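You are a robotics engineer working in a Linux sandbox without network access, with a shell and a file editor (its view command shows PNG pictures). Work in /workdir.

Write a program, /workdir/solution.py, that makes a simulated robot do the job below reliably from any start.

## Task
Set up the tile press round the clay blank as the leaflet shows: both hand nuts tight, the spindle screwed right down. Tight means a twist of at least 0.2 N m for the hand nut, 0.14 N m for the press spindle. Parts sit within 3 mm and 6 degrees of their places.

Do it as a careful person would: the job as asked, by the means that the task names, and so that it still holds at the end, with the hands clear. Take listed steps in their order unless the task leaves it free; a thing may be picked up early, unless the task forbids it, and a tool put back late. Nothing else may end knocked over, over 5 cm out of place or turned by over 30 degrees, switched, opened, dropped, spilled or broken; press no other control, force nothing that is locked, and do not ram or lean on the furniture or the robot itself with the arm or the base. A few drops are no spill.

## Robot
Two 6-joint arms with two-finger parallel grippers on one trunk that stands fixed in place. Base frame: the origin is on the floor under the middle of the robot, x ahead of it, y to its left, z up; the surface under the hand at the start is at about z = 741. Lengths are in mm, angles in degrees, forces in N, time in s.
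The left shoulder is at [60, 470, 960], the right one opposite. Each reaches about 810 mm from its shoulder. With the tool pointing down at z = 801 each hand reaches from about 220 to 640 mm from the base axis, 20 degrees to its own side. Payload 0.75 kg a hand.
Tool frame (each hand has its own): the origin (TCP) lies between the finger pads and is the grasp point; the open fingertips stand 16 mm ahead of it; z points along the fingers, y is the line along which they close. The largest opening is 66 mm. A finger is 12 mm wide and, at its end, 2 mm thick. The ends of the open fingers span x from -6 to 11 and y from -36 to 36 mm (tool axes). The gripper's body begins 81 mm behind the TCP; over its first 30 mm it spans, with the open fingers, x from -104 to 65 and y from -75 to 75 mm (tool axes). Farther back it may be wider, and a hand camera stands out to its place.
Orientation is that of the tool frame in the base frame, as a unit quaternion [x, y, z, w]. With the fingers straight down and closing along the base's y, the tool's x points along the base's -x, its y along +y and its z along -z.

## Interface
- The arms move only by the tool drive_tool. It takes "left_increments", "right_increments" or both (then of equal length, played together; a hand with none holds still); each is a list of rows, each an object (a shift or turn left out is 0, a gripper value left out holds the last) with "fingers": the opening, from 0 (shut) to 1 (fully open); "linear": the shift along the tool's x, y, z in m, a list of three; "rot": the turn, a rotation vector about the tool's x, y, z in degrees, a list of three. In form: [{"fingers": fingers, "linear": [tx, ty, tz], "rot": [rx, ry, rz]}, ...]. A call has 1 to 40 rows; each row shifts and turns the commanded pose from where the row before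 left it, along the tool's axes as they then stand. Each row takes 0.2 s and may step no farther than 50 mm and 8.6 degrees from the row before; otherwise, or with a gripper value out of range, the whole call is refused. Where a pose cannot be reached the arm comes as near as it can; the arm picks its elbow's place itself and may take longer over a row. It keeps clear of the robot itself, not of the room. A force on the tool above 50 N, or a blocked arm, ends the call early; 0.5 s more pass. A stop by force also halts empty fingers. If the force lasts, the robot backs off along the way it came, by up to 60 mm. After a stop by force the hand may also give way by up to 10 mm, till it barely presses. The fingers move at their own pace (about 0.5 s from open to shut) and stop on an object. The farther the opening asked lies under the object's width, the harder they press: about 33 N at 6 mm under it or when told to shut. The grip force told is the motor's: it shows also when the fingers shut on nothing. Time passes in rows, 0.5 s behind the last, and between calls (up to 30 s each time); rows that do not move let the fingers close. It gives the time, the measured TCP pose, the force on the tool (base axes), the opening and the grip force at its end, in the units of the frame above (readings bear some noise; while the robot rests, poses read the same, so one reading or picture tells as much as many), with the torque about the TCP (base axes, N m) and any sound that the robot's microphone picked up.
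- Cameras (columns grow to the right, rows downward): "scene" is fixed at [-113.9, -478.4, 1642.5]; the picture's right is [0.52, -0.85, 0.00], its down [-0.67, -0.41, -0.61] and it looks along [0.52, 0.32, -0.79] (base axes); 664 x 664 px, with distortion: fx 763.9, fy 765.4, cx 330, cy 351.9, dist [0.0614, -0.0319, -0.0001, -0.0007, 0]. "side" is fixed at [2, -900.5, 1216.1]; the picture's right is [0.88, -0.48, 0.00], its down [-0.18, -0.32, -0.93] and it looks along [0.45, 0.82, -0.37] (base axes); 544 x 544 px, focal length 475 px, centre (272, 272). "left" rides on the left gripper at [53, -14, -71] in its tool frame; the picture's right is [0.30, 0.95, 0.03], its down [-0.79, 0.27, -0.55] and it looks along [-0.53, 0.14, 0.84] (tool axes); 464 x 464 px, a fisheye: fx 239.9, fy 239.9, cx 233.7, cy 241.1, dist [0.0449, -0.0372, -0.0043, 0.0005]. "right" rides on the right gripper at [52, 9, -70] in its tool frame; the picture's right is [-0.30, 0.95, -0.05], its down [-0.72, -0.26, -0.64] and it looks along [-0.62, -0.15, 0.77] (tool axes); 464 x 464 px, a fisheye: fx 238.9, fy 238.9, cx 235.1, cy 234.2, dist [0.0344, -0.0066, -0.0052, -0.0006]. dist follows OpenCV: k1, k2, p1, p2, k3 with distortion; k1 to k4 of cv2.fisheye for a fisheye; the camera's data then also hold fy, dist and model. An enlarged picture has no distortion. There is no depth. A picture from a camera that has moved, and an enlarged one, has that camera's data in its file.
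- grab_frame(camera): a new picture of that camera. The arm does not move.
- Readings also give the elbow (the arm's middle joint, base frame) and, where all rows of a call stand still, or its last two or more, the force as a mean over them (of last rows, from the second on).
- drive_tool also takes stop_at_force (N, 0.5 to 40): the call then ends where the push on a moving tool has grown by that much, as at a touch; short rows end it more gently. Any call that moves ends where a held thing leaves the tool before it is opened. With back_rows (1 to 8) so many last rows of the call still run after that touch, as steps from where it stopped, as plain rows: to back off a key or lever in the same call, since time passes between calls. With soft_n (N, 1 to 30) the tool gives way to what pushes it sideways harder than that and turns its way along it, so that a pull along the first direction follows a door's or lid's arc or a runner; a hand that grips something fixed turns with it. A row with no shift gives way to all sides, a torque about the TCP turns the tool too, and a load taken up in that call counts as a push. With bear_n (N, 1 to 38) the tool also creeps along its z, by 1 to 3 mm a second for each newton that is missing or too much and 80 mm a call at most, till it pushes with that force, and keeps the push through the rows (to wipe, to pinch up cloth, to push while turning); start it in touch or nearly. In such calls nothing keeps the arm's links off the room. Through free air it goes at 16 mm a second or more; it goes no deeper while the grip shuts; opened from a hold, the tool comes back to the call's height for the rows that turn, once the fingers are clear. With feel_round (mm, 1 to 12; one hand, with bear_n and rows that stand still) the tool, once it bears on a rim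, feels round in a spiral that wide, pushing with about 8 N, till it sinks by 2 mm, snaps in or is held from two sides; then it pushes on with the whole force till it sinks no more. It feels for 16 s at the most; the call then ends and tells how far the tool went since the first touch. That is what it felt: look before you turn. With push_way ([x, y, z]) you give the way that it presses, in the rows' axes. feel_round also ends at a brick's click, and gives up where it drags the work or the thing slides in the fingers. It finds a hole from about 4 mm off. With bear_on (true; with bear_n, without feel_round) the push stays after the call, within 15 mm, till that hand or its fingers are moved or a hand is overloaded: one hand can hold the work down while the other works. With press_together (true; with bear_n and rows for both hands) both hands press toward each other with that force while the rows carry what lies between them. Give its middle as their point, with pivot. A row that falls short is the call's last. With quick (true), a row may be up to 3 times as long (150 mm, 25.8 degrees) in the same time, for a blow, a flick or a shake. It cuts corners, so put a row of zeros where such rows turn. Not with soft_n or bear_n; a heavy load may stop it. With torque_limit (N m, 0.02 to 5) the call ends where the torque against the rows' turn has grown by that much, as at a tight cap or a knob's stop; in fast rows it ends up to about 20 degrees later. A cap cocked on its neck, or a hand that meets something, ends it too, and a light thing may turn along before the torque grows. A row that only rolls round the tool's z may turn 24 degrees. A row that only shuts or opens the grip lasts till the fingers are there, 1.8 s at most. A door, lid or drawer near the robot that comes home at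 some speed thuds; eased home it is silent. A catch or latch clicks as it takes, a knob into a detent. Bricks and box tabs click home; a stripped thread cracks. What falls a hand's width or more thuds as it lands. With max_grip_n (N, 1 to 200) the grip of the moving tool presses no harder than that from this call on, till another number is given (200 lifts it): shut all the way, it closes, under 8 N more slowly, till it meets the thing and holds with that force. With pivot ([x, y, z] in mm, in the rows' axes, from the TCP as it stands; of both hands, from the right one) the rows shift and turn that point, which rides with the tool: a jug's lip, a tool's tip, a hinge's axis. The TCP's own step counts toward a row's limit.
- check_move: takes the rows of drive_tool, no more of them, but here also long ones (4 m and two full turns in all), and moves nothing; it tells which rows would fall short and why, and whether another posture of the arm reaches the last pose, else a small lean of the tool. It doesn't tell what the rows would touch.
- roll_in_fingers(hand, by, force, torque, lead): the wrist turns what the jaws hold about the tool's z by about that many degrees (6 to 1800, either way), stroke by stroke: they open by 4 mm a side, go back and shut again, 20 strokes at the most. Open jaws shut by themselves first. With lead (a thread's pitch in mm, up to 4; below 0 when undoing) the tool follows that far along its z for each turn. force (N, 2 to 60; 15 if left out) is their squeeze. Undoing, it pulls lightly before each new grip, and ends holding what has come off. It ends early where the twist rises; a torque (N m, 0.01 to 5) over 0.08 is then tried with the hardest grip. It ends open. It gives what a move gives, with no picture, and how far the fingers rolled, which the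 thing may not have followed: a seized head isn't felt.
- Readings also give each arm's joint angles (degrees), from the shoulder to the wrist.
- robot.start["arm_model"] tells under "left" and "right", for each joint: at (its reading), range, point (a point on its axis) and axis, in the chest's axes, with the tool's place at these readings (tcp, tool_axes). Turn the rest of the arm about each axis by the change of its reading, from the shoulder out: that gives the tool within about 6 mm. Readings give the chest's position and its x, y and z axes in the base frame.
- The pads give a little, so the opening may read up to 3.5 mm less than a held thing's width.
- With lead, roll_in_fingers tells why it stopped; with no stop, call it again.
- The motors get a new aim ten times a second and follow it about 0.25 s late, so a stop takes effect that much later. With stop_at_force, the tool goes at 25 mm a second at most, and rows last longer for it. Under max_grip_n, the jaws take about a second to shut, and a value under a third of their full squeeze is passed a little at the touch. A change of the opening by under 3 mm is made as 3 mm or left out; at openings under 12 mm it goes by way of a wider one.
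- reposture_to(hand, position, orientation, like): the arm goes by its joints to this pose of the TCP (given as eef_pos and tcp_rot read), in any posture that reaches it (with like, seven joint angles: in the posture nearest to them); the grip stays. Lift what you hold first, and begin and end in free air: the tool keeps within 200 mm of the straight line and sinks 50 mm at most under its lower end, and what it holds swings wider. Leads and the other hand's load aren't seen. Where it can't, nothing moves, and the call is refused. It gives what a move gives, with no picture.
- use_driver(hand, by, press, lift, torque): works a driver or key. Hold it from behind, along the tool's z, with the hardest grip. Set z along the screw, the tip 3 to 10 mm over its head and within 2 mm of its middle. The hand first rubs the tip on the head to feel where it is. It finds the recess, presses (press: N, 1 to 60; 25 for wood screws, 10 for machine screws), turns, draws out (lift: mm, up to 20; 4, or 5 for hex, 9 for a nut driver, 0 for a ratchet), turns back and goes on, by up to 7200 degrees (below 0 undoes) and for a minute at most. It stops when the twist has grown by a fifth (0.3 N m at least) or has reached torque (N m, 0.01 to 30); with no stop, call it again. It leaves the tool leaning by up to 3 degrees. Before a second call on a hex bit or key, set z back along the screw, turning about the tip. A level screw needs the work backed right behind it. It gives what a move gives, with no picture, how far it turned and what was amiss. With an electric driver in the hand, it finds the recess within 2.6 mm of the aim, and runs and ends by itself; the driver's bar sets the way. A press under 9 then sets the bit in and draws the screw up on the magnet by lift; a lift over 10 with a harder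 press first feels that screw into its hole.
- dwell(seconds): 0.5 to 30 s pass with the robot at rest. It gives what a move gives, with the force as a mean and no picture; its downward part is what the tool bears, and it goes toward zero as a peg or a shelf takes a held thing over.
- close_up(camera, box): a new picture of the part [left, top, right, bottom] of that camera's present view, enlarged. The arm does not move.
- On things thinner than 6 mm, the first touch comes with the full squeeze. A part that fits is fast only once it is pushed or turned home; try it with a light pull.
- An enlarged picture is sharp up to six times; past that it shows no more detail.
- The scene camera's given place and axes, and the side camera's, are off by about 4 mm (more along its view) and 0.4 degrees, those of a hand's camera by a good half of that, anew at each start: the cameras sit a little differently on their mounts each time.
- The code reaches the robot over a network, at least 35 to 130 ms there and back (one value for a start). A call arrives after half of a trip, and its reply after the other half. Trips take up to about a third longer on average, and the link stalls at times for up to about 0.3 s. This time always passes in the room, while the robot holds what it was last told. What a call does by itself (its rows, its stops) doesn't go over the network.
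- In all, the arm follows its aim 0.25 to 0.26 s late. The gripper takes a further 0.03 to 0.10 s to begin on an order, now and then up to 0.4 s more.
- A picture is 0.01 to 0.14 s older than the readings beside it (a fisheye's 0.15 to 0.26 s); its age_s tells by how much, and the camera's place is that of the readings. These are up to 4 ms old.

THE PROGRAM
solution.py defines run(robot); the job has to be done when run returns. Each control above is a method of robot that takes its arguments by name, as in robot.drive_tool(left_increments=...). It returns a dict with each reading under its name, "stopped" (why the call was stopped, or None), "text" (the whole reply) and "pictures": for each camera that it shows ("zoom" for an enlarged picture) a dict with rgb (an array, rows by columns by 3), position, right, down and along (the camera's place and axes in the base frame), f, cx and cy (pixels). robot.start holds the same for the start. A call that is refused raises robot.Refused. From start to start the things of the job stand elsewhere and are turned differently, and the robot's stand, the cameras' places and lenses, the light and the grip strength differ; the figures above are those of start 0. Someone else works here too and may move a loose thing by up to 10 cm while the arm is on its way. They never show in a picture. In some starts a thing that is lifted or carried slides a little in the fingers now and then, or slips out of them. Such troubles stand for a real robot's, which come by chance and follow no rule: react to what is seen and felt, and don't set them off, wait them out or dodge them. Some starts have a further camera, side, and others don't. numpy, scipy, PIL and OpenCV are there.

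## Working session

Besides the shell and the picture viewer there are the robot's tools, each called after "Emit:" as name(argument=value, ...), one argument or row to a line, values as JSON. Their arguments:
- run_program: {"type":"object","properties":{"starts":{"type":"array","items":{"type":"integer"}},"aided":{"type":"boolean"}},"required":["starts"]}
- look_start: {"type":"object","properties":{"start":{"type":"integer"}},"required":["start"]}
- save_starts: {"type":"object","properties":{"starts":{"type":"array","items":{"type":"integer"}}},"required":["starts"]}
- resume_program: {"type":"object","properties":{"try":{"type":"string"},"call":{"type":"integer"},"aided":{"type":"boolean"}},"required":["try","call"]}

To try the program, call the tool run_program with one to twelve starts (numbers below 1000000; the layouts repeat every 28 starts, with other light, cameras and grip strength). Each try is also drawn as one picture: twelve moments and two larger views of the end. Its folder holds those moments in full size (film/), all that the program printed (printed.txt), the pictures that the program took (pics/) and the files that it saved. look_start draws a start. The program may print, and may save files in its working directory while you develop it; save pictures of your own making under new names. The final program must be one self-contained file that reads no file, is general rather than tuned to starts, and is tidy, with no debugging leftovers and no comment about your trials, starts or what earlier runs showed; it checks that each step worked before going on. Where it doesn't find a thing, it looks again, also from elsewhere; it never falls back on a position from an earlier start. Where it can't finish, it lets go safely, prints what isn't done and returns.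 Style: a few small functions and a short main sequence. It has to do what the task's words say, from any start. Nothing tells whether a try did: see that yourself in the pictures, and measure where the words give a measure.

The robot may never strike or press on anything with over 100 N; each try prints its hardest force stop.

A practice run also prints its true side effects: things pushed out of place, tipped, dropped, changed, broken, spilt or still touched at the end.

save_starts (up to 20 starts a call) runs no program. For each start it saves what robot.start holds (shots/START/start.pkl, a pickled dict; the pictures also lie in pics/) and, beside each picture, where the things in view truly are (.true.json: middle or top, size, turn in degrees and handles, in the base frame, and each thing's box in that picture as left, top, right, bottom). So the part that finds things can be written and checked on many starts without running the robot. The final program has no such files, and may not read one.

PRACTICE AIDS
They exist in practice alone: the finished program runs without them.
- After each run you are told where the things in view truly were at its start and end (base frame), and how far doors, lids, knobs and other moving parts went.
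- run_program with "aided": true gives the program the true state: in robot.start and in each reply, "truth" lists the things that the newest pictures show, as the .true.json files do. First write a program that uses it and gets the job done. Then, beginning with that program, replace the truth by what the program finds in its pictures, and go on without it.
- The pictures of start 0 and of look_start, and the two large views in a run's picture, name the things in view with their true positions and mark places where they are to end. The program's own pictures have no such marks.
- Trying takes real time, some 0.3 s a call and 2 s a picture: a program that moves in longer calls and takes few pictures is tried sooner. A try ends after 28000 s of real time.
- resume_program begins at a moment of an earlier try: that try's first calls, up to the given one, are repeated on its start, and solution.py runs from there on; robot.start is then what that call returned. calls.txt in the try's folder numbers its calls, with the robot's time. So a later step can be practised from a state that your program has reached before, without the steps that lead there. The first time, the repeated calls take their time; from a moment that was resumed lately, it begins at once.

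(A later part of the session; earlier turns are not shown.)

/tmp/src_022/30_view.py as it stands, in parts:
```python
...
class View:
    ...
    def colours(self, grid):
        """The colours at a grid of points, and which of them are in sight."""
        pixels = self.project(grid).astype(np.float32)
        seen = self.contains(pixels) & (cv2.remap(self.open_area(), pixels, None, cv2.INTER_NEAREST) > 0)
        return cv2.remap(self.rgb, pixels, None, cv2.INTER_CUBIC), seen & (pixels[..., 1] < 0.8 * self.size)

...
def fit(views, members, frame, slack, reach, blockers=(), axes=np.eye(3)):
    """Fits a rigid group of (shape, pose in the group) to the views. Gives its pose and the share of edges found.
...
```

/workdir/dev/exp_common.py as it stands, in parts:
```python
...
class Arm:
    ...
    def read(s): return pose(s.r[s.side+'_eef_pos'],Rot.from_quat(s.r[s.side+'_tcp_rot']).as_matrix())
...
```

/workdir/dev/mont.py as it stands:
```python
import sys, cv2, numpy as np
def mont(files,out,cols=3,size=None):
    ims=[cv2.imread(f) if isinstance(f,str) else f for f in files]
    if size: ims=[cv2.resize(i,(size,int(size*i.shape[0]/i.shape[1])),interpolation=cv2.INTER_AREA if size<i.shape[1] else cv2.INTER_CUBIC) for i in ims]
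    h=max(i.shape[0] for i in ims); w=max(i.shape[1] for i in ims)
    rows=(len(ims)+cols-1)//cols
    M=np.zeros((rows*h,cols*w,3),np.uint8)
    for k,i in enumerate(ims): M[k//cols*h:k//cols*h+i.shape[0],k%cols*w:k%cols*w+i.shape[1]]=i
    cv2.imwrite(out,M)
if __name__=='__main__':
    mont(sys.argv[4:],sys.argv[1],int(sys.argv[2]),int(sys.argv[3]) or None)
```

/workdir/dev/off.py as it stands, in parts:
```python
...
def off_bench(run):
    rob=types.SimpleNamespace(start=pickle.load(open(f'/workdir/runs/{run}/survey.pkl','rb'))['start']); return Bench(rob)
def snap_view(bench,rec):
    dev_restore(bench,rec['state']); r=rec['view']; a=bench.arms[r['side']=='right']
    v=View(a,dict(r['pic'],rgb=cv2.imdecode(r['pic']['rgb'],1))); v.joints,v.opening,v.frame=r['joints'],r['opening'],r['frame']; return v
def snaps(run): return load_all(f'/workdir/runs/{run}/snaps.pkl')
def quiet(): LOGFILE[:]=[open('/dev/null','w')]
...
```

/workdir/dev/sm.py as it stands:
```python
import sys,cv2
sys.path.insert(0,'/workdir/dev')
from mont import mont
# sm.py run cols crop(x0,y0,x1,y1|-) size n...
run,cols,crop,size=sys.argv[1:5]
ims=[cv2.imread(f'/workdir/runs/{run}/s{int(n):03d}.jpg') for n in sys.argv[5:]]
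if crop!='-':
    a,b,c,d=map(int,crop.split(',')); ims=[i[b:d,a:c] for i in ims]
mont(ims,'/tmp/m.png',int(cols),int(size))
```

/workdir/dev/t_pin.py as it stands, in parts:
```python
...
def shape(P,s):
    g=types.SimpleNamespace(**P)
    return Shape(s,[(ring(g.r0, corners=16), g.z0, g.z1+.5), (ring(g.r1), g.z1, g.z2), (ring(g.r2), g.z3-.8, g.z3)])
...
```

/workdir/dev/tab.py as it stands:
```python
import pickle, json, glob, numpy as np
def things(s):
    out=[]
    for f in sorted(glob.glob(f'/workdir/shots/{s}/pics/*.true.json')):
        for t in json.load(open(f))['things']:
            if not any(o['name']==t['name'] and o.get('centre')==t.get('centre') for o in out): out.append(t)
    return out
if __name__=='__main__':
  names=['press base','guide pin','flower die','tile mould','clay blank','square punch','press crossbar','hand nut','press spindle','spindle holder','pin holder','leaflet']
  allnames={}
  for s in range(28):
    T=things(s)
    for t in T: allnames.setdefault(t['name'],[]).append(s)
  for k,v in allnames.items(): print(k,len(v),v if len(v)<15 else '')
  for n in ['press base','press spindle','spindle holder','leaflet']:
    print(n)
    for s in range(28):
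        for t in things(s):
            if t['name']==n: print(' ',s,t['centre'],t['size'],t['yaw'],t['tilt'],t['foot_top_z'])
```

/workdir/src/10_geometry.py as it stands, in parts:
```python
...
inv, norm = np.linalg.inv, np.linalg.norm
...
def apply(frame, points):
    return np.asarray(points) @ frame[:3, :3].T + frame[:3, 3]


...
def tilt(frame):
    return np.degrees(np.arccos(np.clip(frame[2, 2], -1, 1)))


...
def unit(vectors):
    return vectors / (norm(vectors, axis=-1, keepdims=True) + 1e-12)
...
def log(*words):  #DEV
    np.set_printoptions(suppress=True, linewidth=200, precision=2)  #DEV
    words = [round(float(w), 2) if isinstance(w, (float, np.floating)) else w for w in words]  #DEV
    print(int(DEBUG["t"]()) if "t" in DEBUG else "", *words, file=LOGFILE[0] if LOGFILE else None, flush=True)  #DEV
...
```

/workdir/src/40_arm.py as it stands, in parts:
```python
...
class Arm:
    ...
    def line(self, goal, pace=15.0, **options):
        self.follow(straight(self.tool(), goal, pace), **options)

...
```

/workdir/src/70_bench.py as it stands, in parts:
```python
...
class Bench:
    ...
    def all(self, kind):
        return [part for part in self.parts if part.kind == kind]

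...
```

```bash
cd /workdir && cat src/88_press.py src/90_main.py; cat dev/lg.sh; cat dev/sub.py
```

```text
# ---------------------------------------------------------------- putting parts into the press

CLAY_DROP, AMPLE_TWIST, FULL_TWIST = 13.7, 0.34, 0.4
# A thread's pitch, the part's height once it is screwed down, and the twist in N m at which it is tight.
THREADS = {"nut": (1.25, 111.3, 0.2), "spindle": (1.5, 74.5, 0.14)}


def seat_costs(bench, part, places, depth):
    """How awkward each grasp is at these places in the press. The camera is to see the base and the spindle's tip,
    and the elbow is to stay bent: a stretched arm jerks."""
    grasps, _, firm = part.grasps(bench.arms[0])
    tools = places[:, None] @ grasps
    outward = np.maximum(tools[:, None, :, 0, 0] * np.sign(places[0, 0, 3]), 0)
    aslant = abs(np.degrees(np.arcsin(grasps[:, 2, 0])) + 22) * (part.kind == "spindle")
    above = (bench.base.frame @ shift(z=depth + 10) @ tools).reshape(-1, 4, 4)
    elbows = np.stack([arm.solve(above)[:, 2].reshape(len(places), -1) for arm in bench.arms], 1)
    stretch = np.interp(elbows, (30, 45, 60), (3, 0.8, 0))
    return grasp_costs(bench, part, bench.base.frame @ places) + NEVER * ~firm + 0.3 * outward + 0.1 * aslant + stretch


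def press_home(bench, arm, place, depth, gently):
    """Lets the load down into its fit; where it lands on the rim, feels round for the fit, unless it is to be done gently.
    Tells whether it went in."""
    home = min(3.5, 0.3 * depth)
    for reach, options in [(0, {"seconds": depth / 13 + 1.6})] + [(12, {"feel_round": 4})] * (not gently):
        arm.bear(3.5 if gently else 5, **options)
        log("felt", options, gap(inv(bench.base.frame) @ arm.tool() @ arm.hold, place), arm.value("ft_force"), DEBUG["said"](arm))  #DEV
        bench.locate(arm.look(), bench.base, reach)
        miss = gap(inv(bench.base.frame) @ arm.tool() @ arm.hold, place)
        log("seen", miss)  #DEV
        if miss[2] < home and norm(miss[:2]) < 8:
            return True
        home = np.clip(miss[2] - 2, home, 4.5)
    return False


def insert(bench, arm, place, depth):
    """Brings the load down to its place in the press, through a fit that begins depth above it.
    It aims a little short, since the soft arm stretches as it presses; the last attempts aim to either side.
    The punch is tried gently at first, so as not to shove the mould and the clay off their middle."""
    def goal(height):
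        return bench.base.frame @ shift(z=height) @ place @ inv(arm.hold)

    inward = unit((arm.shoulder - goal(0)[:3, 3]) * [1, 1, 0])
    bench.travel(arm, goal(depth + 25))
    for short in (0.7, 0, 3.3, -2.7):
        if not measure_hold(arm):
            raise Trouble(f"the {arm.load.kind} has shifted in the fingers")
        bench.watch_press(arm.look())
        arm.lower(pose(short * inward) @ goal(depth + 6), 0.7)
        log("lined", depth, gap(inv(bench.base.frame) @ arm.tool() @ arm.hold, place), arm.value("ft_force"))  #DEV
        if arm.load.kind == "clay":
            fingertips = apply(goal(0), arm.hand_points(40))[:, 2].min()
            return arm.line(goal(bench.all("mould")[0].points[:, 2].max() + 2 - fingertips), 4)
        if press_home(bench, arm, place, depth, arm.load.kind == "punch" and abs(short) < 1):
            return
        arm.rise(goal(depth + 25)[2, 3] - arm.tool()[2, 3], 5)
    raise Trouble(f"the {arm.load.kind} does not go in")


def handier_way(bench, pin):
    """The pose of a pin with that end for its top from which a hand can take it more easily."""
    ways = [pin.frame, pin.frame @ pose(2 * pin.shape.middle) @ spin(180, Y)]
    costs = grasp_costs(bench, pin, ways) + np.interp(leaning(pin.grasps(bench.arms[0])[0]), (45, 60, 65), (0, 0.5, 4))
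    return ways[costs.min((1, 2)).argmin()]


def mount(bench, part, x, z, entry):
    """Puts a part in its place in the press. The fingers can't follow the clay into the mould: it slides the last bit."""
    seats = pose(bench.scale * (X * x + Z * z)) @ np.array(part.twins)
    drop = bench.scale * CLAY_DROP * (part.kind == "clay")
    places, depth = shift(z=drop) @ seats, bench.scale * (entry - z) - drop
    fell_in, goal = norm(apply(bench.base.frame @ seats[0], part.shape.middle) - part.middle) < 6, 0
    if part.kind == "pin" and tilt(part.frame) > 30:
        part.frame = handier_way(bench, part)
    if not fell_in:
        arm, goal = fetch(bench, part, bench.base.frame @ places, seat_costs(bench, part, places, depth))
        against_post = pose(bench.scale * (X * x + Z * entry)) @ spin(36 * np.sign(x), Y)
        part.berths = [seats[goal]] + [against_post] * (part.kind == "pin")
        insert(bench, arm, places[goal], depth)
        let_go(arm)
    part.place, part.frame = seats[goal], bench.base.frame @ seats[goal]


def check_seat(bench, part):
    """Looks whether a part sits in its place in the press."""
    view = min(bench.arms, key=lambda arm: norm(arm.tool()[:3, 3] - part.middle)).look()
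    bench.locate(view, bench.base, 6)
    frame, score = fit([view], part.alone, part.frame, (2, 2, 3, 2, 2, 10), 3, bench.solids([part]))
    log("mounted", part.kind, score, gap(frame, part.frame))  #DEV
    snap("mounted", view, (part.alone, frame, bench.solids([part])))  #DEV
    if score < 0.5 * SURE or norm(gap(frame, part.frame)[:2]) > 4:
        part.place = None
        raise Trouble(f"the {part.kind} does not sit in its place")


# ---------------------------------------------------------------- screwing

def wound_back(arm, part):
    """The upright grasp on a nut or knob that leaves the wrist the longest stroke."""
    grasp = shift(z=GRIPS[part.kind][0][1] * part.scale) @ DOWN @ shift(-0.5, 0, -TIP[2, 3])
    return min((twin @ grasp for twin in part.twins), key=lambda way: (arm.solve(part.frame @ way)[5] - LOW_STOP[5] - 25) % 360)


def take_knob(bench, arm, part):
    """Winds the wrist back and sets the open fingers round a nut or knob on its thread."""
    grasp = wound_back(arm, part)
    arm.roll(arm.solve(part.frame @ grasp)[5] - arm.joints()[5])
    view = arm.look()
    bench.watch_press(view, 0)
    frame, score = fit([view], part.alone, part.frame, (1, 1, 1, 0.3, 0.3, 15), 3)
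    log("knob", score, gap(frame, part.frame), "hand", gap(arm.tool(), frame @ grasp))  #DEV
    snap("knob", view, (part.alone, frame, []))  #DEV
    if norm(gap(frame @ grasp, arm.tool())[:3] * [1, 1, 0.7]) > 2:
        arm.lower(frame @ grasp, 1.8)


def stroke(arm):
    """Turns what is between the fingers: lightly while it runs free, then firmly and step by step, till the twist is
    full or falls off as the fingers slip. Gives the highest twist felt."""
    if arm.grip(0, 14) < 15:
        raise Trouble("the fingers hold nothing to turn")
    if arm.roll(HIGH_STOP[5] - 8 - arm.joints()[5], torque_limit=0.12):
        return 0.0
    log("stop", arm.joints()[5], arm.value("wrist_torque"), DEBUG["said"](arm))  #DEV
    arm.grip(0)
    twists = [0.0]
    while max(twists) < FULL_TWIST and len(twists) < 12 and arm.joints()[5] < HIGH_STOP[5] - 3:
        arm.roll(3)
        twists.append(arm.value("wrist_torque")[2])
        if max(twists) - twists[-1] > np.clip(AMPLE_TWIST - max(twists), 0, 0.1):
            break
    log("twists", np.array(twists), arm.value("opening"), DEBUG["said"](arm))  #DEV
    return max(twists)


def screw(bench, part):
    """Turns a nut or the spindle down its thread till it is tight."""
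    pitch, seat, tight = THREADS[part.kind]
    arm = min(bench.arms, key=lambda arm: norm(arm.shoulder - part.middle))
    opening, twist = GRIPS[part.kind][0][3] * part.scale + 15, 0.0
    arm.grip(opening)
    bench.travel(arm, shift(z=30) @ part.frame @ wound_back(arm, part))
    bench.watch_press(arm.look())
    for _ in range(15):
        take_knob(bench, arm, part)
        before, earlier = arm.joints()[5], twist
        twist = stroke(arm)
        turned, left = arm.joints()[5] - before, part.place[2, 3] - seat * part.scale
        log("stroke", turned, left, twist, arm.value("wrist_torque"), arm.value("ft_force"), arm.value("opening"))  #DEV
        part.place = shift(z=-min(pitch * turned / 360, left)) @ part.place @ spin(-turned)
        part.frame = bench.base.frame @ part.place
        arm.grip(opening)
        if left < 4 and (twist > AMPLE_TWIST or min(twist, earlier) > tight + 0.07):
            return arm.rise(35)
    raise Trouble(f"the {part.kind} does not get tight")


# ---------------------------------------------------------------- the job

# The leaflet's steps: the part, its place along the base, its height there, and the height at which its fit begins.
STEPS = ([("pin", x, PIN_FOOT, PLATE_TOP) for x in HOLES]
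         + [("die", 0, 20.8, 53.5), ("mould", 0, 30, 53.5), ("clay", 0, 34, 50), ("punch", 0, 45, 50), ("crossbar", 0, POST_TOP, STUD_TOP)]
         + [("nut", x, 119, STUD_TOP) for x in POSTS] + [("spindle", 0, 84.6, 115)])


def assemble(bench, part, *seat):
    """Does one step of the leaflet, or what is left of it."""
    if part.place is None:
        mount(bench, part, *seat)
    check_seat(bench, part)
    if part.kind in THREADS:
        screw(bench, part)


def run(robot):
    bench, steps = Bench(robot), list(STEPS)
    DEBUG.get("begin", lambda b: None)(bench)  #DEV
    try:
        bench.survey()
        DEBUG["mark"](bench, "survey")  #DEV
        bring_base_within_reach(bench)
        while steps:
            kind, *seat = steps[0]
            DEBUG["mark"](bench, f"step {len(STEPS) - len(steps)} {kind}")  #DEV
            persist(assemble, bench, next(part for part in bench.all(kind) if part.place is None), *seat)
            steps.pop(0)
        print("The press is set up.")
    except (Trouble, Lost, robot.Refused) as trouble:
        print(f"Given up, as {trouble}. Not done: {', '.join(step[0] for step in steps)}.")
        log("GIVEN UP", __import__("traceback").format_exc())  #DEV
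    for arm in sorted(bench.arms, key=lambda arm: arm.tool()[2, 3]):
        with suppress(Trouble, robot.Refused):
            empty_hand(bench, arm)
            bench.travel(arm, arm.rest_pose())
#!/bin/bash
# lg.sh run [t0 t1]
awk -v a=${2:-0} -v b=${3:-99999} '($1+0>=a && $1+0<=b) || $1 !~ /^[0-9]+$/' /workdir/runs/$1/log.txt | grep -v "   lower" | cut -c1-170 | awk '/ snap /{printf "  [s%s]\n",$3;next}{print}' | sed ':a;N;$!ba;s/\n  \[s/  [s/g' | tr -s ' '
def sub(f,a,b):
    s=open('/workdir/'+f).read(); assert s.count(a)==1,(f,a,s.count(a)); open('/workdir/'+f,'w').write(s.replace(a,b))
```

```bash
cd /workdir && ls runs | tail -12 && grep -n "TROUBLE\|shove\|MARK" runs/043*151*/log.txt | head -40
```

```text
042_start140
042_start141
042_start143
043_start142
043_start144
043_start145
043_start146
043_start147
043_start148
043_start149
043_start150
043_start151
18:73 MARK survey
53:204 MARK step 0 pin
81:241 MARK step 1 pin
93:262 TROUBLE the left arm was stopped: stopped in row 12 (left hand): the held thing left the tool; the commanded pose is now the measured one
101:277 shove 754.17 [532.07 242.47 768.73   1.  ] [-51.96  30.  ]
102:277 TROUBLE no hand could bring the pin to its place
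110:303 shove 754.01 [530.57 243.67 768.77   1.  ] [-51.96  30.  ]
111:303 TROUBLE no hand could bring the pin to its place
135:357 TROUBLE the pin has been moved
143:376 shove 509.22 [490.32 288.16 768.01   1.  ] [ 30.   -51.96]
144:376 TROUBLE no hand could bring the pin to its place
168:430 TROUBLE the pin has been moved
207:499 MARK step 2 die
237:542 MARK step 3 mould
265:580 MARK step 4 clay
285:638 TROUBLE the clay is not where it was
313:710 MARK step 5 punch
342:744 MARK step 6 crossbar
375:789 MARK step 7 nut
447:915 MARK step 8 nut
548:1116 MARK step 9 spindle
```

```bash
cd /workdir && dev/lg.sh 043_start151 241 500
```

```text
241 locate base 0.67 [ 0.13 0.25 0.1 0.06 -0.02 0.02] [s16]
241 mounted pin 0.51 [ 0.53 0.17 0.27 0.02 -0.06 0.75] [s17]
241 MARK step 1 pin
241 plan pin 0.06 now 0.03 direct 0.06 arm 0 goal [518.39 237.06 757.71] lean 9.89 10.04 w 7.84
250 locate pin 0.65 [-1.58 -0.45 0.23 -0.06 -0.04 -1.12] [s18]
253 locate pin 0.68 [-0.21 -0.03 0.06 0.08 -0.08 -0.18] [s19]
256 locate pin 0.68 [ 0.07 -0.22 -0.16 -0.14 0.01 -0.04] [s20]
256 pick pin off [ 0.34 -0.13 0.45 -0.02 0.1 0.05]
257 gripped 6.6 7.84 32.9
262 TROUBLE the left arm was stopped: stopped in row 12 (left hand): the held thing left the tool; the commanded pose is now the measured one
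277 locate base 0.75 [-0.13 0.14 -1.56 0.03 0.08 0.13] [s21]
277 locate base 0.68 [-0.69 -0.6 0.83 0.06 -0.04 -0.15] [s22]
277 search pin 2 [ 0.13 0. 0.13 0. 35.92 0.2 0.06 0.27 98.08 0.89 90. -0.01 98.9 0.21 90. 0.11 90. 0.01] [s23]
277 plan pin 1000.03 now 1000.0 direct 1000.03 arm 0 goal [517.59 236.59 757.01] lean 101.36 10.08 w 7.84
277 shove 754.17 [532.07 242.47 768.73 1. ] [-51.96 30. ]
277 TROUBLE no hand could bring the pin to its place
303 locate base 0.65 [ 0.68 0.18 -0.21 -0.12 0.07 0.06] [s24]
303 locate base 0.69 [-0.24 -0.02 0.24 0.18 -0.05 -0.09] [s25]
303 search pin 2 [ 0.13 0. 0.14 0.1 35.87 0.16 0.05 0.4 98. 0.83 90. -0.03 71.14 0.01 90. 0.01 91.55 0.02] [s26]
303 plan pin 1000.03 now 1000.0 direct 1000.03 arm 0 goal [518.05 236.73 757.07] lean 101.23 10.13 w 7.84
303 shove 754.01 [530.57 243.67 768.77 1. ] [-51.96 30. ]
303 TROUBLE no hand could bring the pin to its place
328 locate base 0.63 [ 0.22 -0.03 -0.4 -0.23 0.04 0.17] [s27]
328 locate base 0.7 [-0.29 -0.16 0.32 0.26 -0.08 -0.14] [s28]
328 search pin 2 [ 0.13 0. 0.2 0.11 35.82 0.16 0.16 0.37 93.35 0.85 90. -0.06 89.91 0.16 90. 0.1 90. 0.04] [s29]
328 plan pin 1.78 now 0.77 direct 1.78 arm 0 goal [517.96 236.55 757.03] lean 38.5 55.15 w 7.84
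340 locate pin 0.98 [ 1.31 -1.17 -0.11 -0. -0. 1.95] [s30]
343 locate pin 0.68 [ 0.14 0.19 0.04 -0. -0. -0.41] [s31]
357 locate pin 0.2 [ 1.84 0.04 -0.51 -0. 0. 3.87] [s32]
357 TROUBLE the pin has been moved
376 locate base 0.64 [ 8.33 -4.93 -0.73 -0.21 0.15 -4.92] [s33]
376 locate base 0.69 [-0.66 -0.33 0.69 0.09 -0.02 -0.23] [s34]
376 search pin 2 [ 0.13 0. 0.04 0.11 35.99 0.22 0.02 0.35 96.44 0.87 92.65 0.15 89.9 0.01 90. 0.07 90. 0.01] [s35]
376 plan pin 1000.03 now 1000.0 direct 1000.03 arm 0 goal [528.2 229.15 756.87] lean 98.78 10.01 w 7.84
376 shove 509.22 [490.32 288.16 768.01 1. ] [ 30. -51.96]
376 TROUBLE no hand could bring the pin to its place
401 locate base 0.63 [ 0.49 0.75 -0.32 -0.12 -0. 0.12] [s36]
401 locate base 0.71 [-0.35 -0.75 0.13 0.18 -0.07 -0.08] [s37]
401 search pin 2 [ 0.13 0. 0.12 0. 35.89 0.19 0.22 0.38 90.46 0.84 90. -0.04 62.19 0.02 90. 0.08 90. 0.05] [s38]
401 plan pin 1.58 now 0.6 direct 1.58 arm 0 goal [528.31 229.17 756.74] lean 40.79 50.1 w 7.84
413 locate pin 0.89 [ 0.68 -1.11 -0.33 -0. -0. 0.69] [s39]
416 locate pin 0.87 [ 0.67 -0.16 0.76 0.01 0.01 0.34] [s40]
430 locate pin 0.27 [ 0.84 -0.18 -0.18 0. 0. 0.8 ] [s41]
430 TROUBLE the pin has been moved
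449 locate base 0.64 [ 4.82 -2.53 0.1 -0.18 0.05 -2.92] [s42]
449 locate base 0.68 [-0.55 0.04 -0.16 0.2 -0.02 -0.06] [s43]
449 search pin 2 [ 0.13 0. 0.1 0.1 35.9 0.16 0.09 0.36 90.39 0.9 90. -0.04 90. 0.03 49.8 -0.02 90. 0.02] [s44]
449 plan pin 1.42 now 0.39 direct 1.42 arm 0 goal [533.98 225.32 756.67] lean 35.8 55.01 w 7.84
460 locate pin 1.0 [ 1.27 -1.03 -0.47 -0.02 -0.01 0.09] [s45]
463 locate pin 1.01 [ 0.24 -1.02 -0.37 -0.03 -0.02 -0.42] [s46]
470 locate pin 1.02 [-1.13 1.16 1.68 -0. -0. 0.09] [s47]
470 pick pin off [-2.02 1.36 -1.19 0.1 0.22 -0.2 ]
473 gripped 6.6 7.84 33.3
483 hold pin 0.52 [-0.2 0.14 -0.05 0.12 0.01 0.83] 0.52 [-0.2 0.14 -0.05 0.12 0.01 0.83] [s48]
483 locate base 0.62 [ 1.02 -0.77 2.1 -0.05 -0.11 0.03] [s49]
491 lined 12.55 [-0.22 0.35 18.53 0.1 -0.19 -0.14] [-1.5 1.7 1.4]
494 felt {'seconds': np.float64(2.5651165341538467)} [ 0.49 -1.87 -1.52 -0.86 -0.15 -0.19] [-5.5 1.8 7.6] 
495 locate base 0.6 [ 0.2 -0.14 -0.21 -0.14 0.12 -0.21] [s50]
495 seen [ 0.3 -1.46 -1.2 -0.8 -0.19 -0.05]
499 locate base 0.56 [-0.2 0.36 0.31 0.12 -0.09 0.13] [s51]
499 mounted pin 0.43 [-0.3 0.12 0.45 -0.39 0.41 0.23] [s52]
499 MARK step 2 die
499 plan die 0.0 now 0.0 direct 0.0 arm 0 goal [508.34 198.72 771.84] lean 0.14 0.16 w 54.89
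```

```bash
cd /workdir && python3 dev/sm.py 043_start151 4 - 400 23 29 30 31 32 35 40 41 45 46 47 44
```

```text
(no output)
```

View /tmp/m.png

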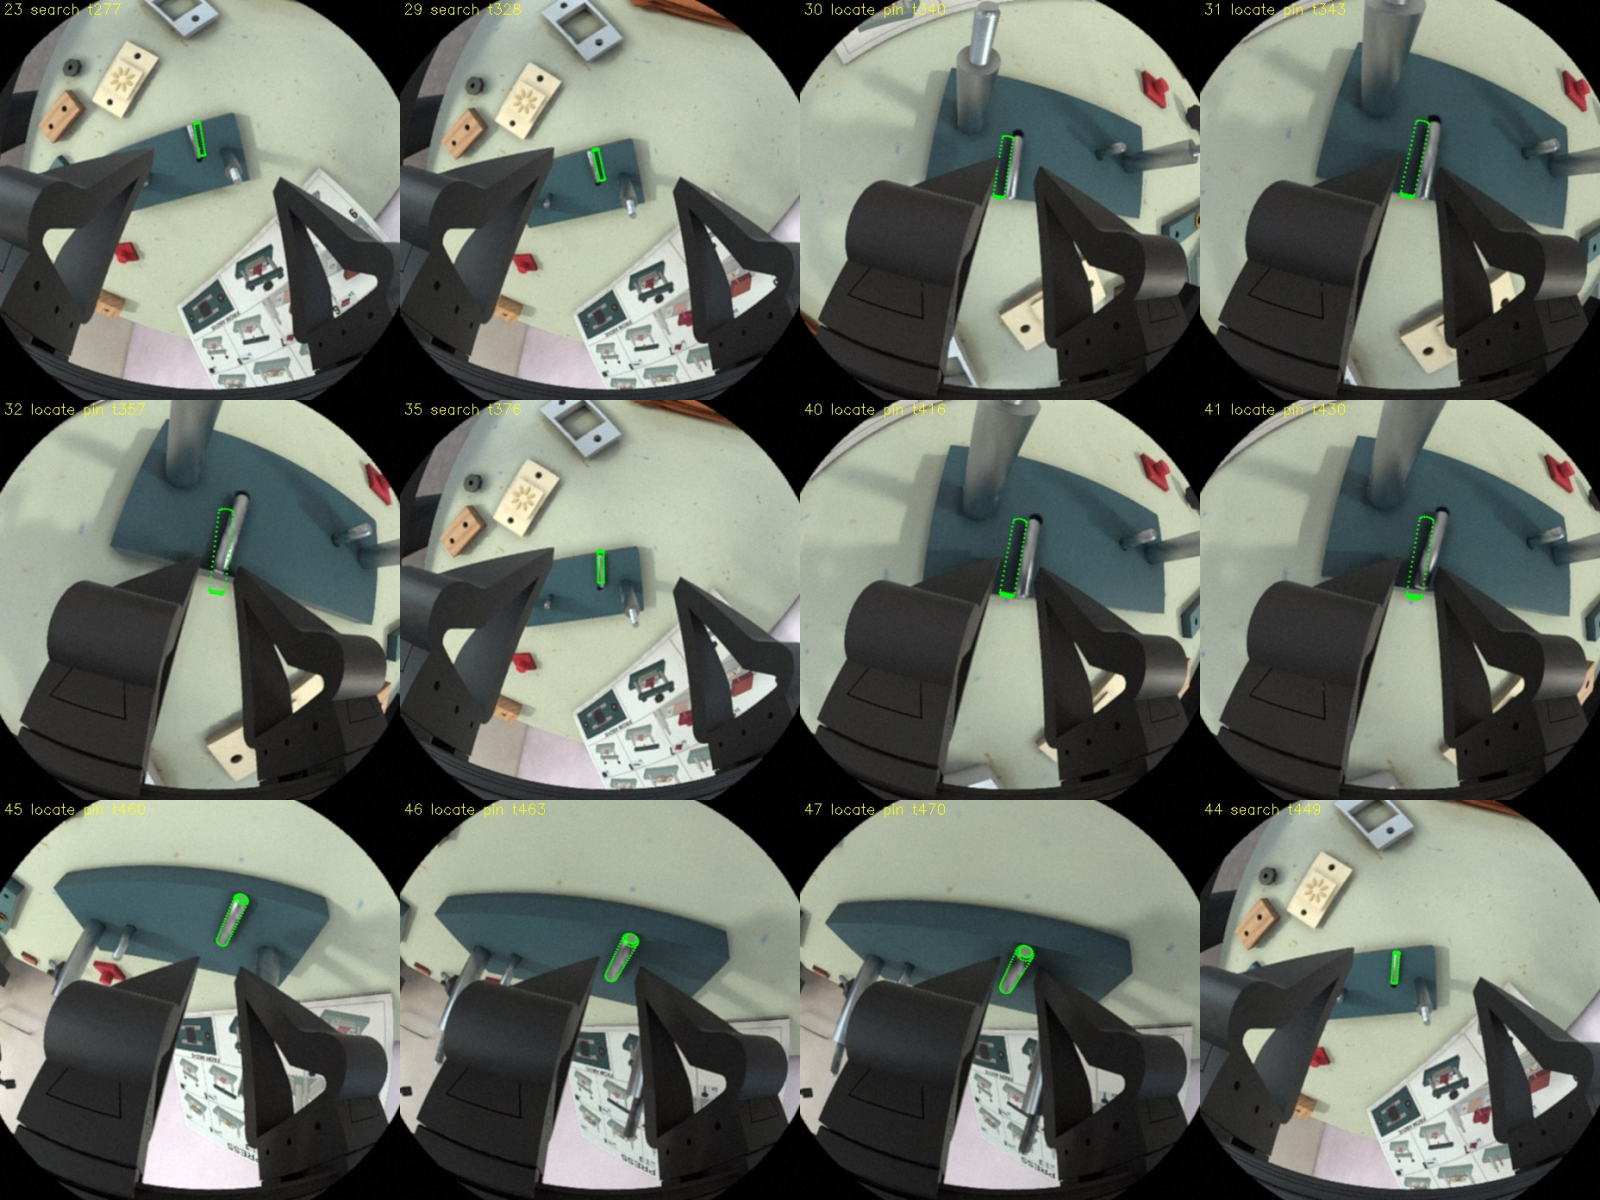

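```bash
cd /workdir && grep -n "TROUBLE\|MARK" runs/043_start148/log.txt | cut -c1-120; t0=$(grep "MARK step 4" runs/043_start148/log.txt | cut -d' ' -f1); t1=$(grep "MARK step 5" runs/043_start148/log.txt | cut -d' ' -f1); dev/lg.sh 043_start148 $t0 $t1 | grep -v "locate base" | head -60
```

```text
18:70 MARK survey
88:308 MARK step 0 pin
116:344 MARK step 1 pin
143:375 MARK step 2 die
171:411 MARK step 3 mould
198:442 MARK step 4 clay
229:521 TROUBLE the left arm was stopped: stopped in row 20 (left hand): the held thing left the tool; the commanded pos
245:565 TROUBLE the clay has been moved
253:605 TROUBLE the clay is not where it was
267:647 TROUBLE the clay has been moved
275:686 TROUBLE the clay is not where it was
308:822 MARK step 5 punch
336:861 MARK step 6 crossbar
366:901 MARK step 7 nut
445:1036 MARK step 8 nut
546:1245 MARK step 9 spindle
632:1440 TROUBLE the press is not where it was
442 mounted mould 0.86 [-0.21 -0.75 -1.35 -2.03 -0.15 -0.74] [s49]
442 MARK step 4 clay
442 plan clay 1.05 now 0.01 direct 1.64 arm 1 via [365. -45. 737.97] lean 4.93 5.0 w 39.84
466 locate clay 0.76 [ 0.87 0.08 -1.79 -0.11 0.01 0.42] [s50]
469 locate clay 0.78 [ 0.04 0.26 -0.18 -0.01 0.01 -0.15] [s51]
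473 locate clay 0.76 [ 0.02 -0.2 0.41 0.06 0.04 0.01] [s52]
473 pick clay off [-1.06 0.15 0.49 -0.08 0.09 0.02]
475 gripped 39.5 39.84 3.9
482 hold clay 0.79 [ 0.51 -0.39 -0.19 0.36 -0.08 0.09] 0.79 [ 0.51 -0.39 -0.19 0.36 -0.08 0.09] [s53]
489 locate clay 0.79 [ 1.91 1.66 -0.33 0.02 -0. 0.21] [s54]
489 plan clay 0.31 now 0.29 direct 0.31 arm 0 goal [430.13 247.47 782.35] lean 9.99 9.79 w 39.84
504 locate clay 0.84 [-1.3 1.73 0.64 -0.05 0. -0.01] [s55]
508 locate clay 0.82 [ 0. -0.29 -0.07 0.02 0.01 -0.12] [s56]
512 locate clay 0.8 [-0.06 -0.05 0.55 0.04 0.03 -0.24] [s57]
512 pick clay off [ 0.16 -0.46 0.01 0.13 0.06 -0.06]
514 gripped 39.5 39.84 4.0
521 TROUBLE the left arm was stopped: stopped in row 20 (left hand): the held thing left the tool; the commanded pose is now the measured one
529 hold clay 0.0 [ 0.01 -0.01 -0. -0. -0. -0.03] 0.0 [ 0.01 -0.01 -0. -0. -0. -0.03] [s58]
543 search clay 170 [ 0.01 0.3 89.95 0.58 0.53 0.27 91.99 0.37 0.02 0. 0.31 0.07] [s60]
543 plan clay 1.61 now 0.65 direct 1.61 arm 0 goal [429.92 246.59 781.35] lean 44.95 45.1 w 39.84
559 locate clay 0.47 [-4.61 1.91 -2.3 0.24 -0.1 -2.1 ] [s61]
562 locate clay 0.34 [ 1.75 0.34 -0.8 0.05 -0.03 0.34] [s62]
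565 locate clay 0.27 [ 0.41 1.62 -1.22 0.05 -0.03 -2.51] [s63]
565 TROUBLE the clay has been moved
580 search clay 170 [ 0.01 0.3 90.08 0.53 3.36 0.31 88.01 0.54 0.02 0. 0.15 0.08] [s65]
580 plan clay 2.4 now 0.17 direct 1000.0 arm 0 via [503.6 438.6 757.88] lean 2.4 0.0 w 39.84
605 locate clay 0.21 [-12.8 -6.77 -0.01 -0. -0. -3.67] [s66]
605 TROUBLE the clay is not where it was
619 search clay 170 [ 0. 0.44 90.11 0.52 2.81 0.32 88.5 0.5 0.02 0. 0.22 0.09] [s68]
619 plan clay 2.23 now 0.0 direct 3.39 arm 0 via [549.41 362.55 757.88] lean 0.11 0.0 w 39.84
641 locate clay 0.44 [11.58 6.71 -0.38 0.03 -0.05 5.52] [s69]
644 locate clay 0.44 [ 0.14 -1.18 1.51 0.02 0.03 0.49] [s70]
647 locate clay 0.22 [ 0.21 0.97 -0.18 -0.01 -0.01 -0.54] [s71]
647 TROUBLE the clay has been moved
663 search clay 170 [ 0.02 0.35 90.11 0.53 45.35 0.28 90.67 0.41 0.02 0. 0.27 0.09] [s73]
663 plan clay 2.02 now 0.0 direct 4.06 arm 0 via [547.55 325.59 757.88] lean 0.11 0.0 w 39.84
686 locate clay 0.24 [-12.29 8.36 -1.17 0.01 0.01 -6.29] [s74]
686 TROUBLE the clay is not where it was
700 search clay 170 [ 0.02 0.49 89.99 0.54 2.18 0.26 90.45 0.38 0.02 0. 0.22 0.06]
774 search clay 2000 [ 0.05 0.82 90.06 0.44 0.02 0. 0.22 0.12] [s76]
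774 plan clay 0.4 now 0.4 direct 0.4 arm 0 goal [430.62 245.9 780.72] lean 0.05 0.22 w 39.84
792 locate clay 0.82 [-0.78 -0.53 -1.07 0.05 -0.03 0.03] [s77]
796 locate clay 0.83 [ 0.17 -0.11 0.52 0.02 -0.03 -0.08] [s78]
804 locate clay 0.83 [-0.35 -0.04 0.23 0.02 -0.02 0.05] [s79]
804 pick clay off [-0.55 -0.49 0.6 -0.23 -0.07 -0.27]
806 gripped 39.5 39.84 3.7
814 hold clay 0.44 [-0.23 0.12 -0.17 -0.16 -0.15 -0.34] 0.76 [ 0.14 0.1 -1.67 0.69 -0.45 -0.06] [s80]
817 lined 2.13 [ 0.28 -0.45 8.28 -0.07 0.2 0.22] [-0.2 -0.7 1.2]
822 mounted clay 0.79 [-0.08 0.32 -1.36 -1.46 -0.04 0.18] [s83]
822 MARK step 5 punch
822 plan punch 0.71 now 0.54 direct 0.71 arm 0 goal [430.09 247.77 779.78] lean 24.98 24.96 w 20.38
```

```bash
cd /workdir && cat dev/t_one.py; ls dev; cat dev/sm.py
```

```text
exec(open('/workdir/dev/off.py').read())
# t_one.py run:t ... replays the first search at or after t and draws it
NAMES={'die':'flower die','mould':'tile mould','clay':'clay blank','punch':'square punch','crossbar':'press crossbar','nut':'hand nut','spindle':'press spindle','pin':'guide pin','base':'press base'}
ims=[]
for a in sys.argv[1:]:
    run,t=a.split(':'); S=load_all(f'/workdir/runs/{run}/searches.pkl'); k=[i for i,q in enumerate(S) if q['state']['t']>=float(t)][0]; del S
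    b,p,views,truth=search_case(run,k); kind=p.kind; p.lifted=True
    if kind!='base':
        st=[s for s in STEPS if s[0]==kind][b.all(kind).index(p)]
        p.nests={'seat':b.base.frame@pose(b.scale*np.array([st[1],0,st[2]]))}
    if kind=='pin':
        p.nests['taken from']=b.all('pin holder')[0].frame@pose(b.scale*PINS_IN_HOLDER[b.all('pin').index(p)])
        p.nests['post']=b.base.frame@pose(b.scale*np.array([st[1],0,st[3]]))@spin(36*np.sign(st[1]),Y)
    print('==',a,kind,len(views),[(t['centre'],t.get('yaw'),t.get('tilt')) for t in truth or [] if t['name']==NAMES[kind]])
    t=time.time(); f,sc=b.seek(p,views,170 if len(views)<3 else 2000,b.check_neighbours(p,views))
    print('     ->',apply(f,p.shape.middle).round(),round(heading(f[:3,0])),round(tilt(f)),round(sc,2),f'{time.time()-t:.0f}s')
    for v in views[:2]: ims.append(draw(v,p.alone,f)[100:800,100:800])
mont(ims,'/tmp/m.png',4,400)
build.sh
exp_common.py
hooks.py
lg.sh
maps.py
mm.py
models.py
mont.py
nutstat.py
off.py
plot.py
sm.py
st.py
st2.py
st3.py
st4.py
sub.py
sv.py
t_cal.py
t_col.py
t_det.py
t_drift.py
t_hole.py
t_model.py
t_model2.py
t_off.py
t_one.py
t_pin.py
t_pin2.py
t_pinsearch.py
t_pintop.py
t_plan.py
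t_rep.py
t_search.py
t_seek.py
t_sp.py
t_sp2.py
t_sp3.py
tab.py
tr.py
x_drag.py
x_drop.py
x_flip.py
x_fric.py
x_guard.py
x_ins.py
x_lean.py
x_nut.py
x_pull.py
x_rep.py
x_res.py
x_slip.py
x_spin.py
x_survey.py
import sys,cv2
sys.path.insert(0,'/workdir/dev')
from mont import mont
# sm.py run cols crop(x0,y0,x1,y1|-) size n...
run,cols,crop,size=sys.argv[1:5]
ims=[cv2.imread(f'/workdir/runs/{run}/s{int(n):03d}.jpg') for n in sys.argv[5:]]
if crop!='-':
    a,b,c,d=map(int,crop.split(',')); ims=[i[b:d,a:c] for i in ims]
mont(ims,'/tmp/m.png',int(cols),int(size))
```

```bash
cd /workdir && python3 dev/sm.py 043_start148 4 - 400 60 61 62 65 68 69 76 77; dev/lg.sh 043_start148 1425 1470
```

```text
1428 stop 150.74 [-0.04 -0.02 -0.02] row 14 (left hand): the held thing left the tool
1434 twists [ 0. 0.01 -0.02 -0.01 -0.02 0.01 0.01 0.01] 0.0 
1434 stroke 306.6 1.85 0.01 [0.05 0.04 0.01] [ 2.4 -0.7 0.7] 0.0
1440 locate base 0.19 [-0.46 0.55 -1.85 -0.04 -0.01 -0.45] [s188]
1440 TROUBLE the press is not where it was
1454 search base 170 [0.34 0.13 0.61 0.73 0.61 0.73] [s189]
1466 locate base 0.78 [ 0.15 -0.12 1.02 0.01 0.13 0.02] [s190]
1466 locate base 0.66 [-0.98 -0.38 0.08 0.16 0.23 -0.06] [s191]
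1466 search base 170 [0.24 0.1 0.81 0.71 0.83 0.71] [s192]
1466 locate base 0.68 [-0.87 -0.09 0.75 0.43 0.14 0.01] [s193]
1466 mounted spindle 0.64 [-0.4 0.08 -3.55 0.09 0.59 1.56] [s194]
```

View /tmp/m.png

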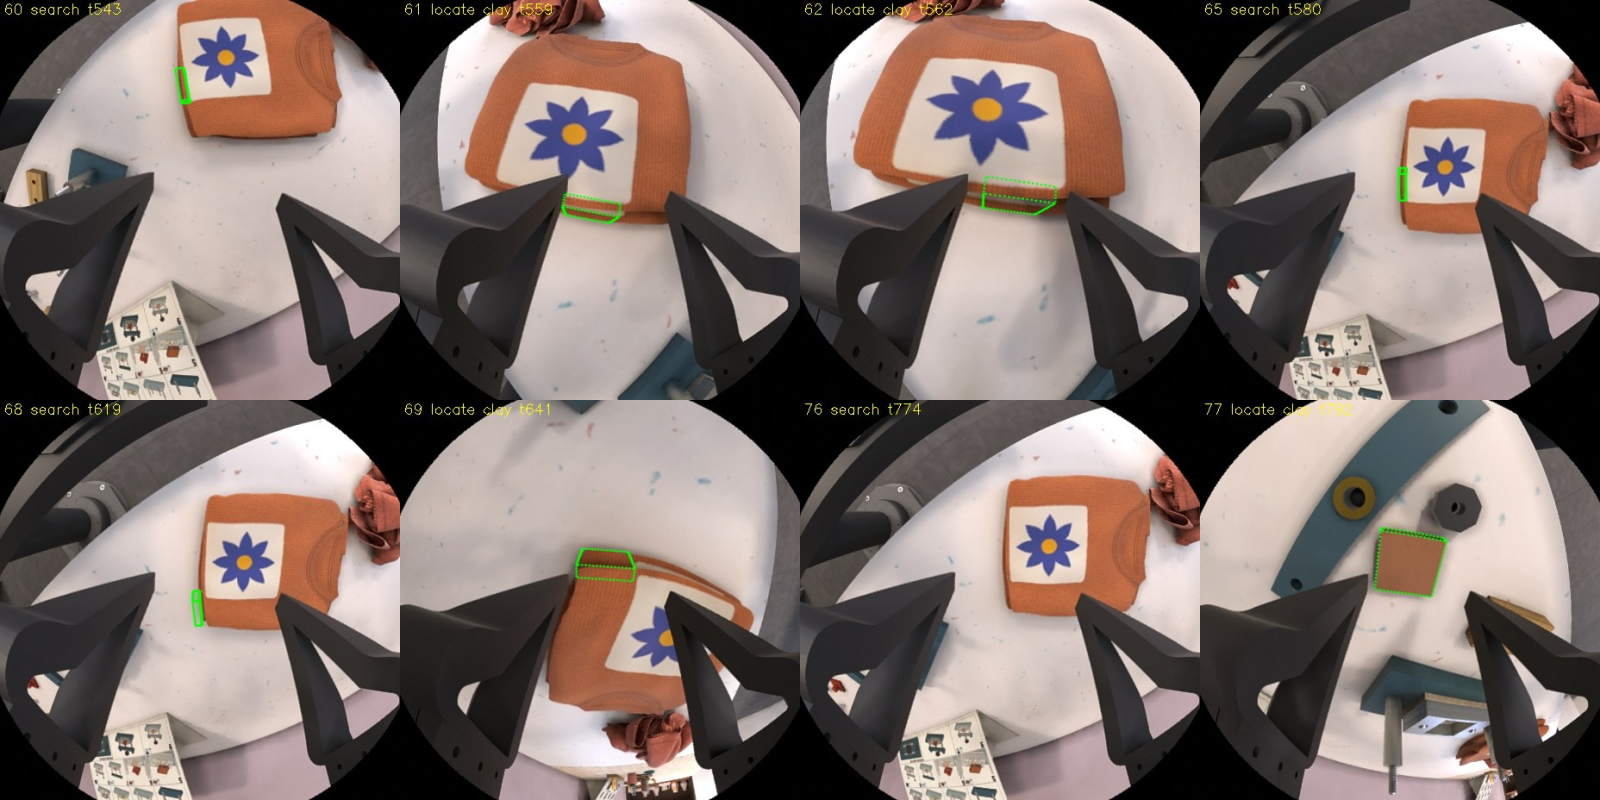

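```bash
cd /workdir && grep -n -A4 " 52[01]\.[0-9]" runs/043_start148/calls.txt | cut -c1-260 | head -12; cat dev/off.py; ls -d runs/*/snaps.pkl | wc -l; grep -l "search pin" runs/*/log.txt
```

```text
322:322 521.6 s drive_tool
323-323 524.4 s drive_tool
324-324 528.1 s drive_tool
325-325 529.1 s dwell
326-326 529.1 s close_up
import sys,glob,pickle,time,types,os
sys.path.insert(0,'/workdir/dev')
from mont import mont
from tab import things
for f in sorted(glob.glob('/workdir/src/*.py')): exec(compile(open(f).read(),f,'exec'))
np.set_printoptions(suppress=True,precision=2,linewidth=200)
SV=[1,4,5,7,9,14,18,26]
def load_survey(s,path=None):
    d=pickle.load(open(path or f'/workdir/runs/010_start{s}/survey.pkl','rb'))
    rob=types.SimpleNamespace(start=d['start']); arms={k:Arm(rob,k) for k in('left','right')}; views=[]
    for r in d['views']:
        a=arms[r['side']]; v=View(a,r['pic']); v.joints,v.opening=r['joints'],r['opening']; v.frame=a.tool(v.joints)@a.mount; views.append(v)
    return list(arms.values()),views,d['start']
def draw(view,members,frame,img=None,col=(0,255,0),k=2,blockers=()):
    if img is None: img=cv2.resize(view.rgb[...,::-1],None,fx=k,fy=k,interpolation=cv2.INTER_CUBIC)
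    for sh,loc in members:
        _,px,_,_=view.outline(sh,frame@loc,blockers)
        for p in px: cv2.circle(img,tuple(int(v) for v in ((p+.5)*k-.5)*16),14,col,-1,cv2.LINE_AA,4)
    return img
def calibrated(s,path=None):
    arms,views,st=load_survey(s,path); c=f'/tmp/cal_{(path or str(s)).replace("/","_")}.pkl'
    wide=[v for v in views if v.fisheye is not None]
    if not os.path.exists(c):
        for a in arms: calibrate_camera([v for v in views if v.arm is a and v.fisheye is None][0])
        for v in wide: v.frame=v.arm.tool(v.joints)@v.arm.mount
        tz=calibrate_arms(arms,wide); pickle.dump(([(a.trim,a.bracket) for a in arms],tz,np.median(abs(DEBUG['miss']))),open(c,'wb'))
    cal,tz,DEBUG['med']=pickle.load(open(c,'rb'))
    for a,(t,b) in zip(arms,cal): a.trim,a.bracket=t,b
    for v in wide: v.frame=v.arm.tool(v.joints)@v.arm.mount
    return arms,wide,st,tz
ALLSV=sorted(glob.glob('/workdir/runs/*/survey.pkl'))
def startof(p): return int(p.split('start')[1].split('/')[0])
exec(open('/workdir/dev/hooks.py').read())
def show_trace(run,t0,t1):
    T=load_all(f'/workdir/runs/{run}/trace.pkl'); f=lambda v:' '.join(f'{x:5.2f}' for x in v)
    for a,b in zip(T,T[1:]):
        if t0<=b['t']<=t1: print(f"{b['t']:.0f}",[w for w in b['who'] if w not in('follow','line')][-1][:6].ljust(6),b['rows'],'dcmd',f((b['cmd']-a['cmd'])[:5]),'| lag',f((b['read']-b['cmd'])[:5]),'| dtip',' '.join(f'{x:4.1f}' for x in b['tip']-a['tip']))
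def off_bench(run):
    rob=types.SimpleNamespace(start=pickle.load(open(f'/workdir/runs/{run}/survey.pkl','rb'))['start']); return Bench(rob)
def snap_view(bench,rec):
    dev_restore(bench,rec['state']); r=rec['view']; a=bench.arms[r['side']=='right']
    v=View(a,dict(r['pic'],rgb=cv2.imdecode(r['pic']['rgb'],1))); v.joints,v.opening,v.frame=r['joints'],r['opening'],r['frame']; return v
def snaps(run): return load_all(f'/workdir/runs/{run}/snaps.pkl')
def quiet(): LOGFILE[:]=[open('/dev/null','w')]
def search_case(run,k):
    r=load_all(f'/workdir/runs/{run}/searches.pkl')[k]; b=off_bench(run); dev_restore(b,r['state']); views=[]
    for q in r['views']:
        v=View(b.arms[q['side']=='right'],q['pic']); v.joints,v.opening,v.frame=q['joints'],q['opening'],q['frame']; views.append(v)
    return b,b.parts[r['part']],views,r['truth']
def survey_views(run):
    b=off_bench(run); dev_restore(b,mark(run,'survey')); views=[]
    for r in pickle.load(open(f'/workdir/runs/{run}/survey.pkl','rb'))['views']:
        a=b.arms[r['side']=='right']; v=View(a,r['pic']); v.joints,v.opening=r['joints'],r['opening']; v.frame=a.tool(v.joints)@a.mount; views.append(v)
    return b,views
127
runs/024_start14/log.txt
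runs/024_start22/log.txt
runs/024_start27/log.txt
runs/024_start4/log.txt
runs/024_start50/log.txt
runs/024_start55/log.txt
runs/027_start16/log.txt
runs/028_start14/log.txt
runs/028_start16/log.txt
runs/028_start27/log.txt
runs/028_start3/log.txt
runs/028_start5/log.txt
runs/028_start6/log.txt
runs/037_start101/log.txt
runs/039_start106/log.txt
runs/041_start127/log.txt
runs/043_start151/log.txt
```

```bash
cd /workdir && cat > dev/t_gleam.py <<'E'
exec(open('/workdir/dev/off.py').read())
quiet(); ims=[]
for run in sys.argv[1:]:
    b=off_bench(run); n=0
    for r in snaps(run):
        if r['tag']!='locate pin': continue
        v=snap_view(b,r)
        for p in b.all('pin'):
            if tilt(p.frame)>60 and norm((p.middle-v.eye)[:2])<200 and n<5:
                f,s=fit([v],p.alone,p.frame,(10,10,3,.3,.3,10),2.5)
                if s<0.25: continue
                n+=1; mid=apply(f,p.shape.middle); ac=unit(np.cross(f[:3,2],v.eye-mid))
                grid=mid+np.arange(-30,30,.5)[:,None,None]*f[:3,2]+np.arange(-16,16,.5)[:,None]*ac
                im=cv2.resize(v.colours(grid)[0][...,::-1],None,fx=2,fy=2)
                g=np.log(v.colours(grid[30:90])[0].mean((0,2))+30)
                w=[np.std(g[32+k-5:32+k+6]) for k in(-16,0,16)]
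                cv2.line(im,(48,0),(48,12),(0,255,0));cv2.line(im,(80,0),(80,12),(0,255,0))
                cv2.putText(im,' '.join(f'{100*x:.0f}' for x in w),(2,232),0,.5,(0,255,255),1); cv2.putText(im,run[:3]+':'+run[9:]+':'+str(r['n']),(2,26),0,.45,(0,255,255),1)
                ims.append(im)
while len(ims)%12: ims.append(0*ims[0])
cv2.imwrite('/tmp/m.png',np.vstack([np.hstack(ims[i:i+12]) for i in range(0,len(ims),12)]))
E
python3 dev/t_gleam.py 027_start16 028_start14 028_start16 028_start27 028_start3 028_start5 028_start6 037_start101 039_start106 041_start127 043_start151
```

```text
(no output)
```

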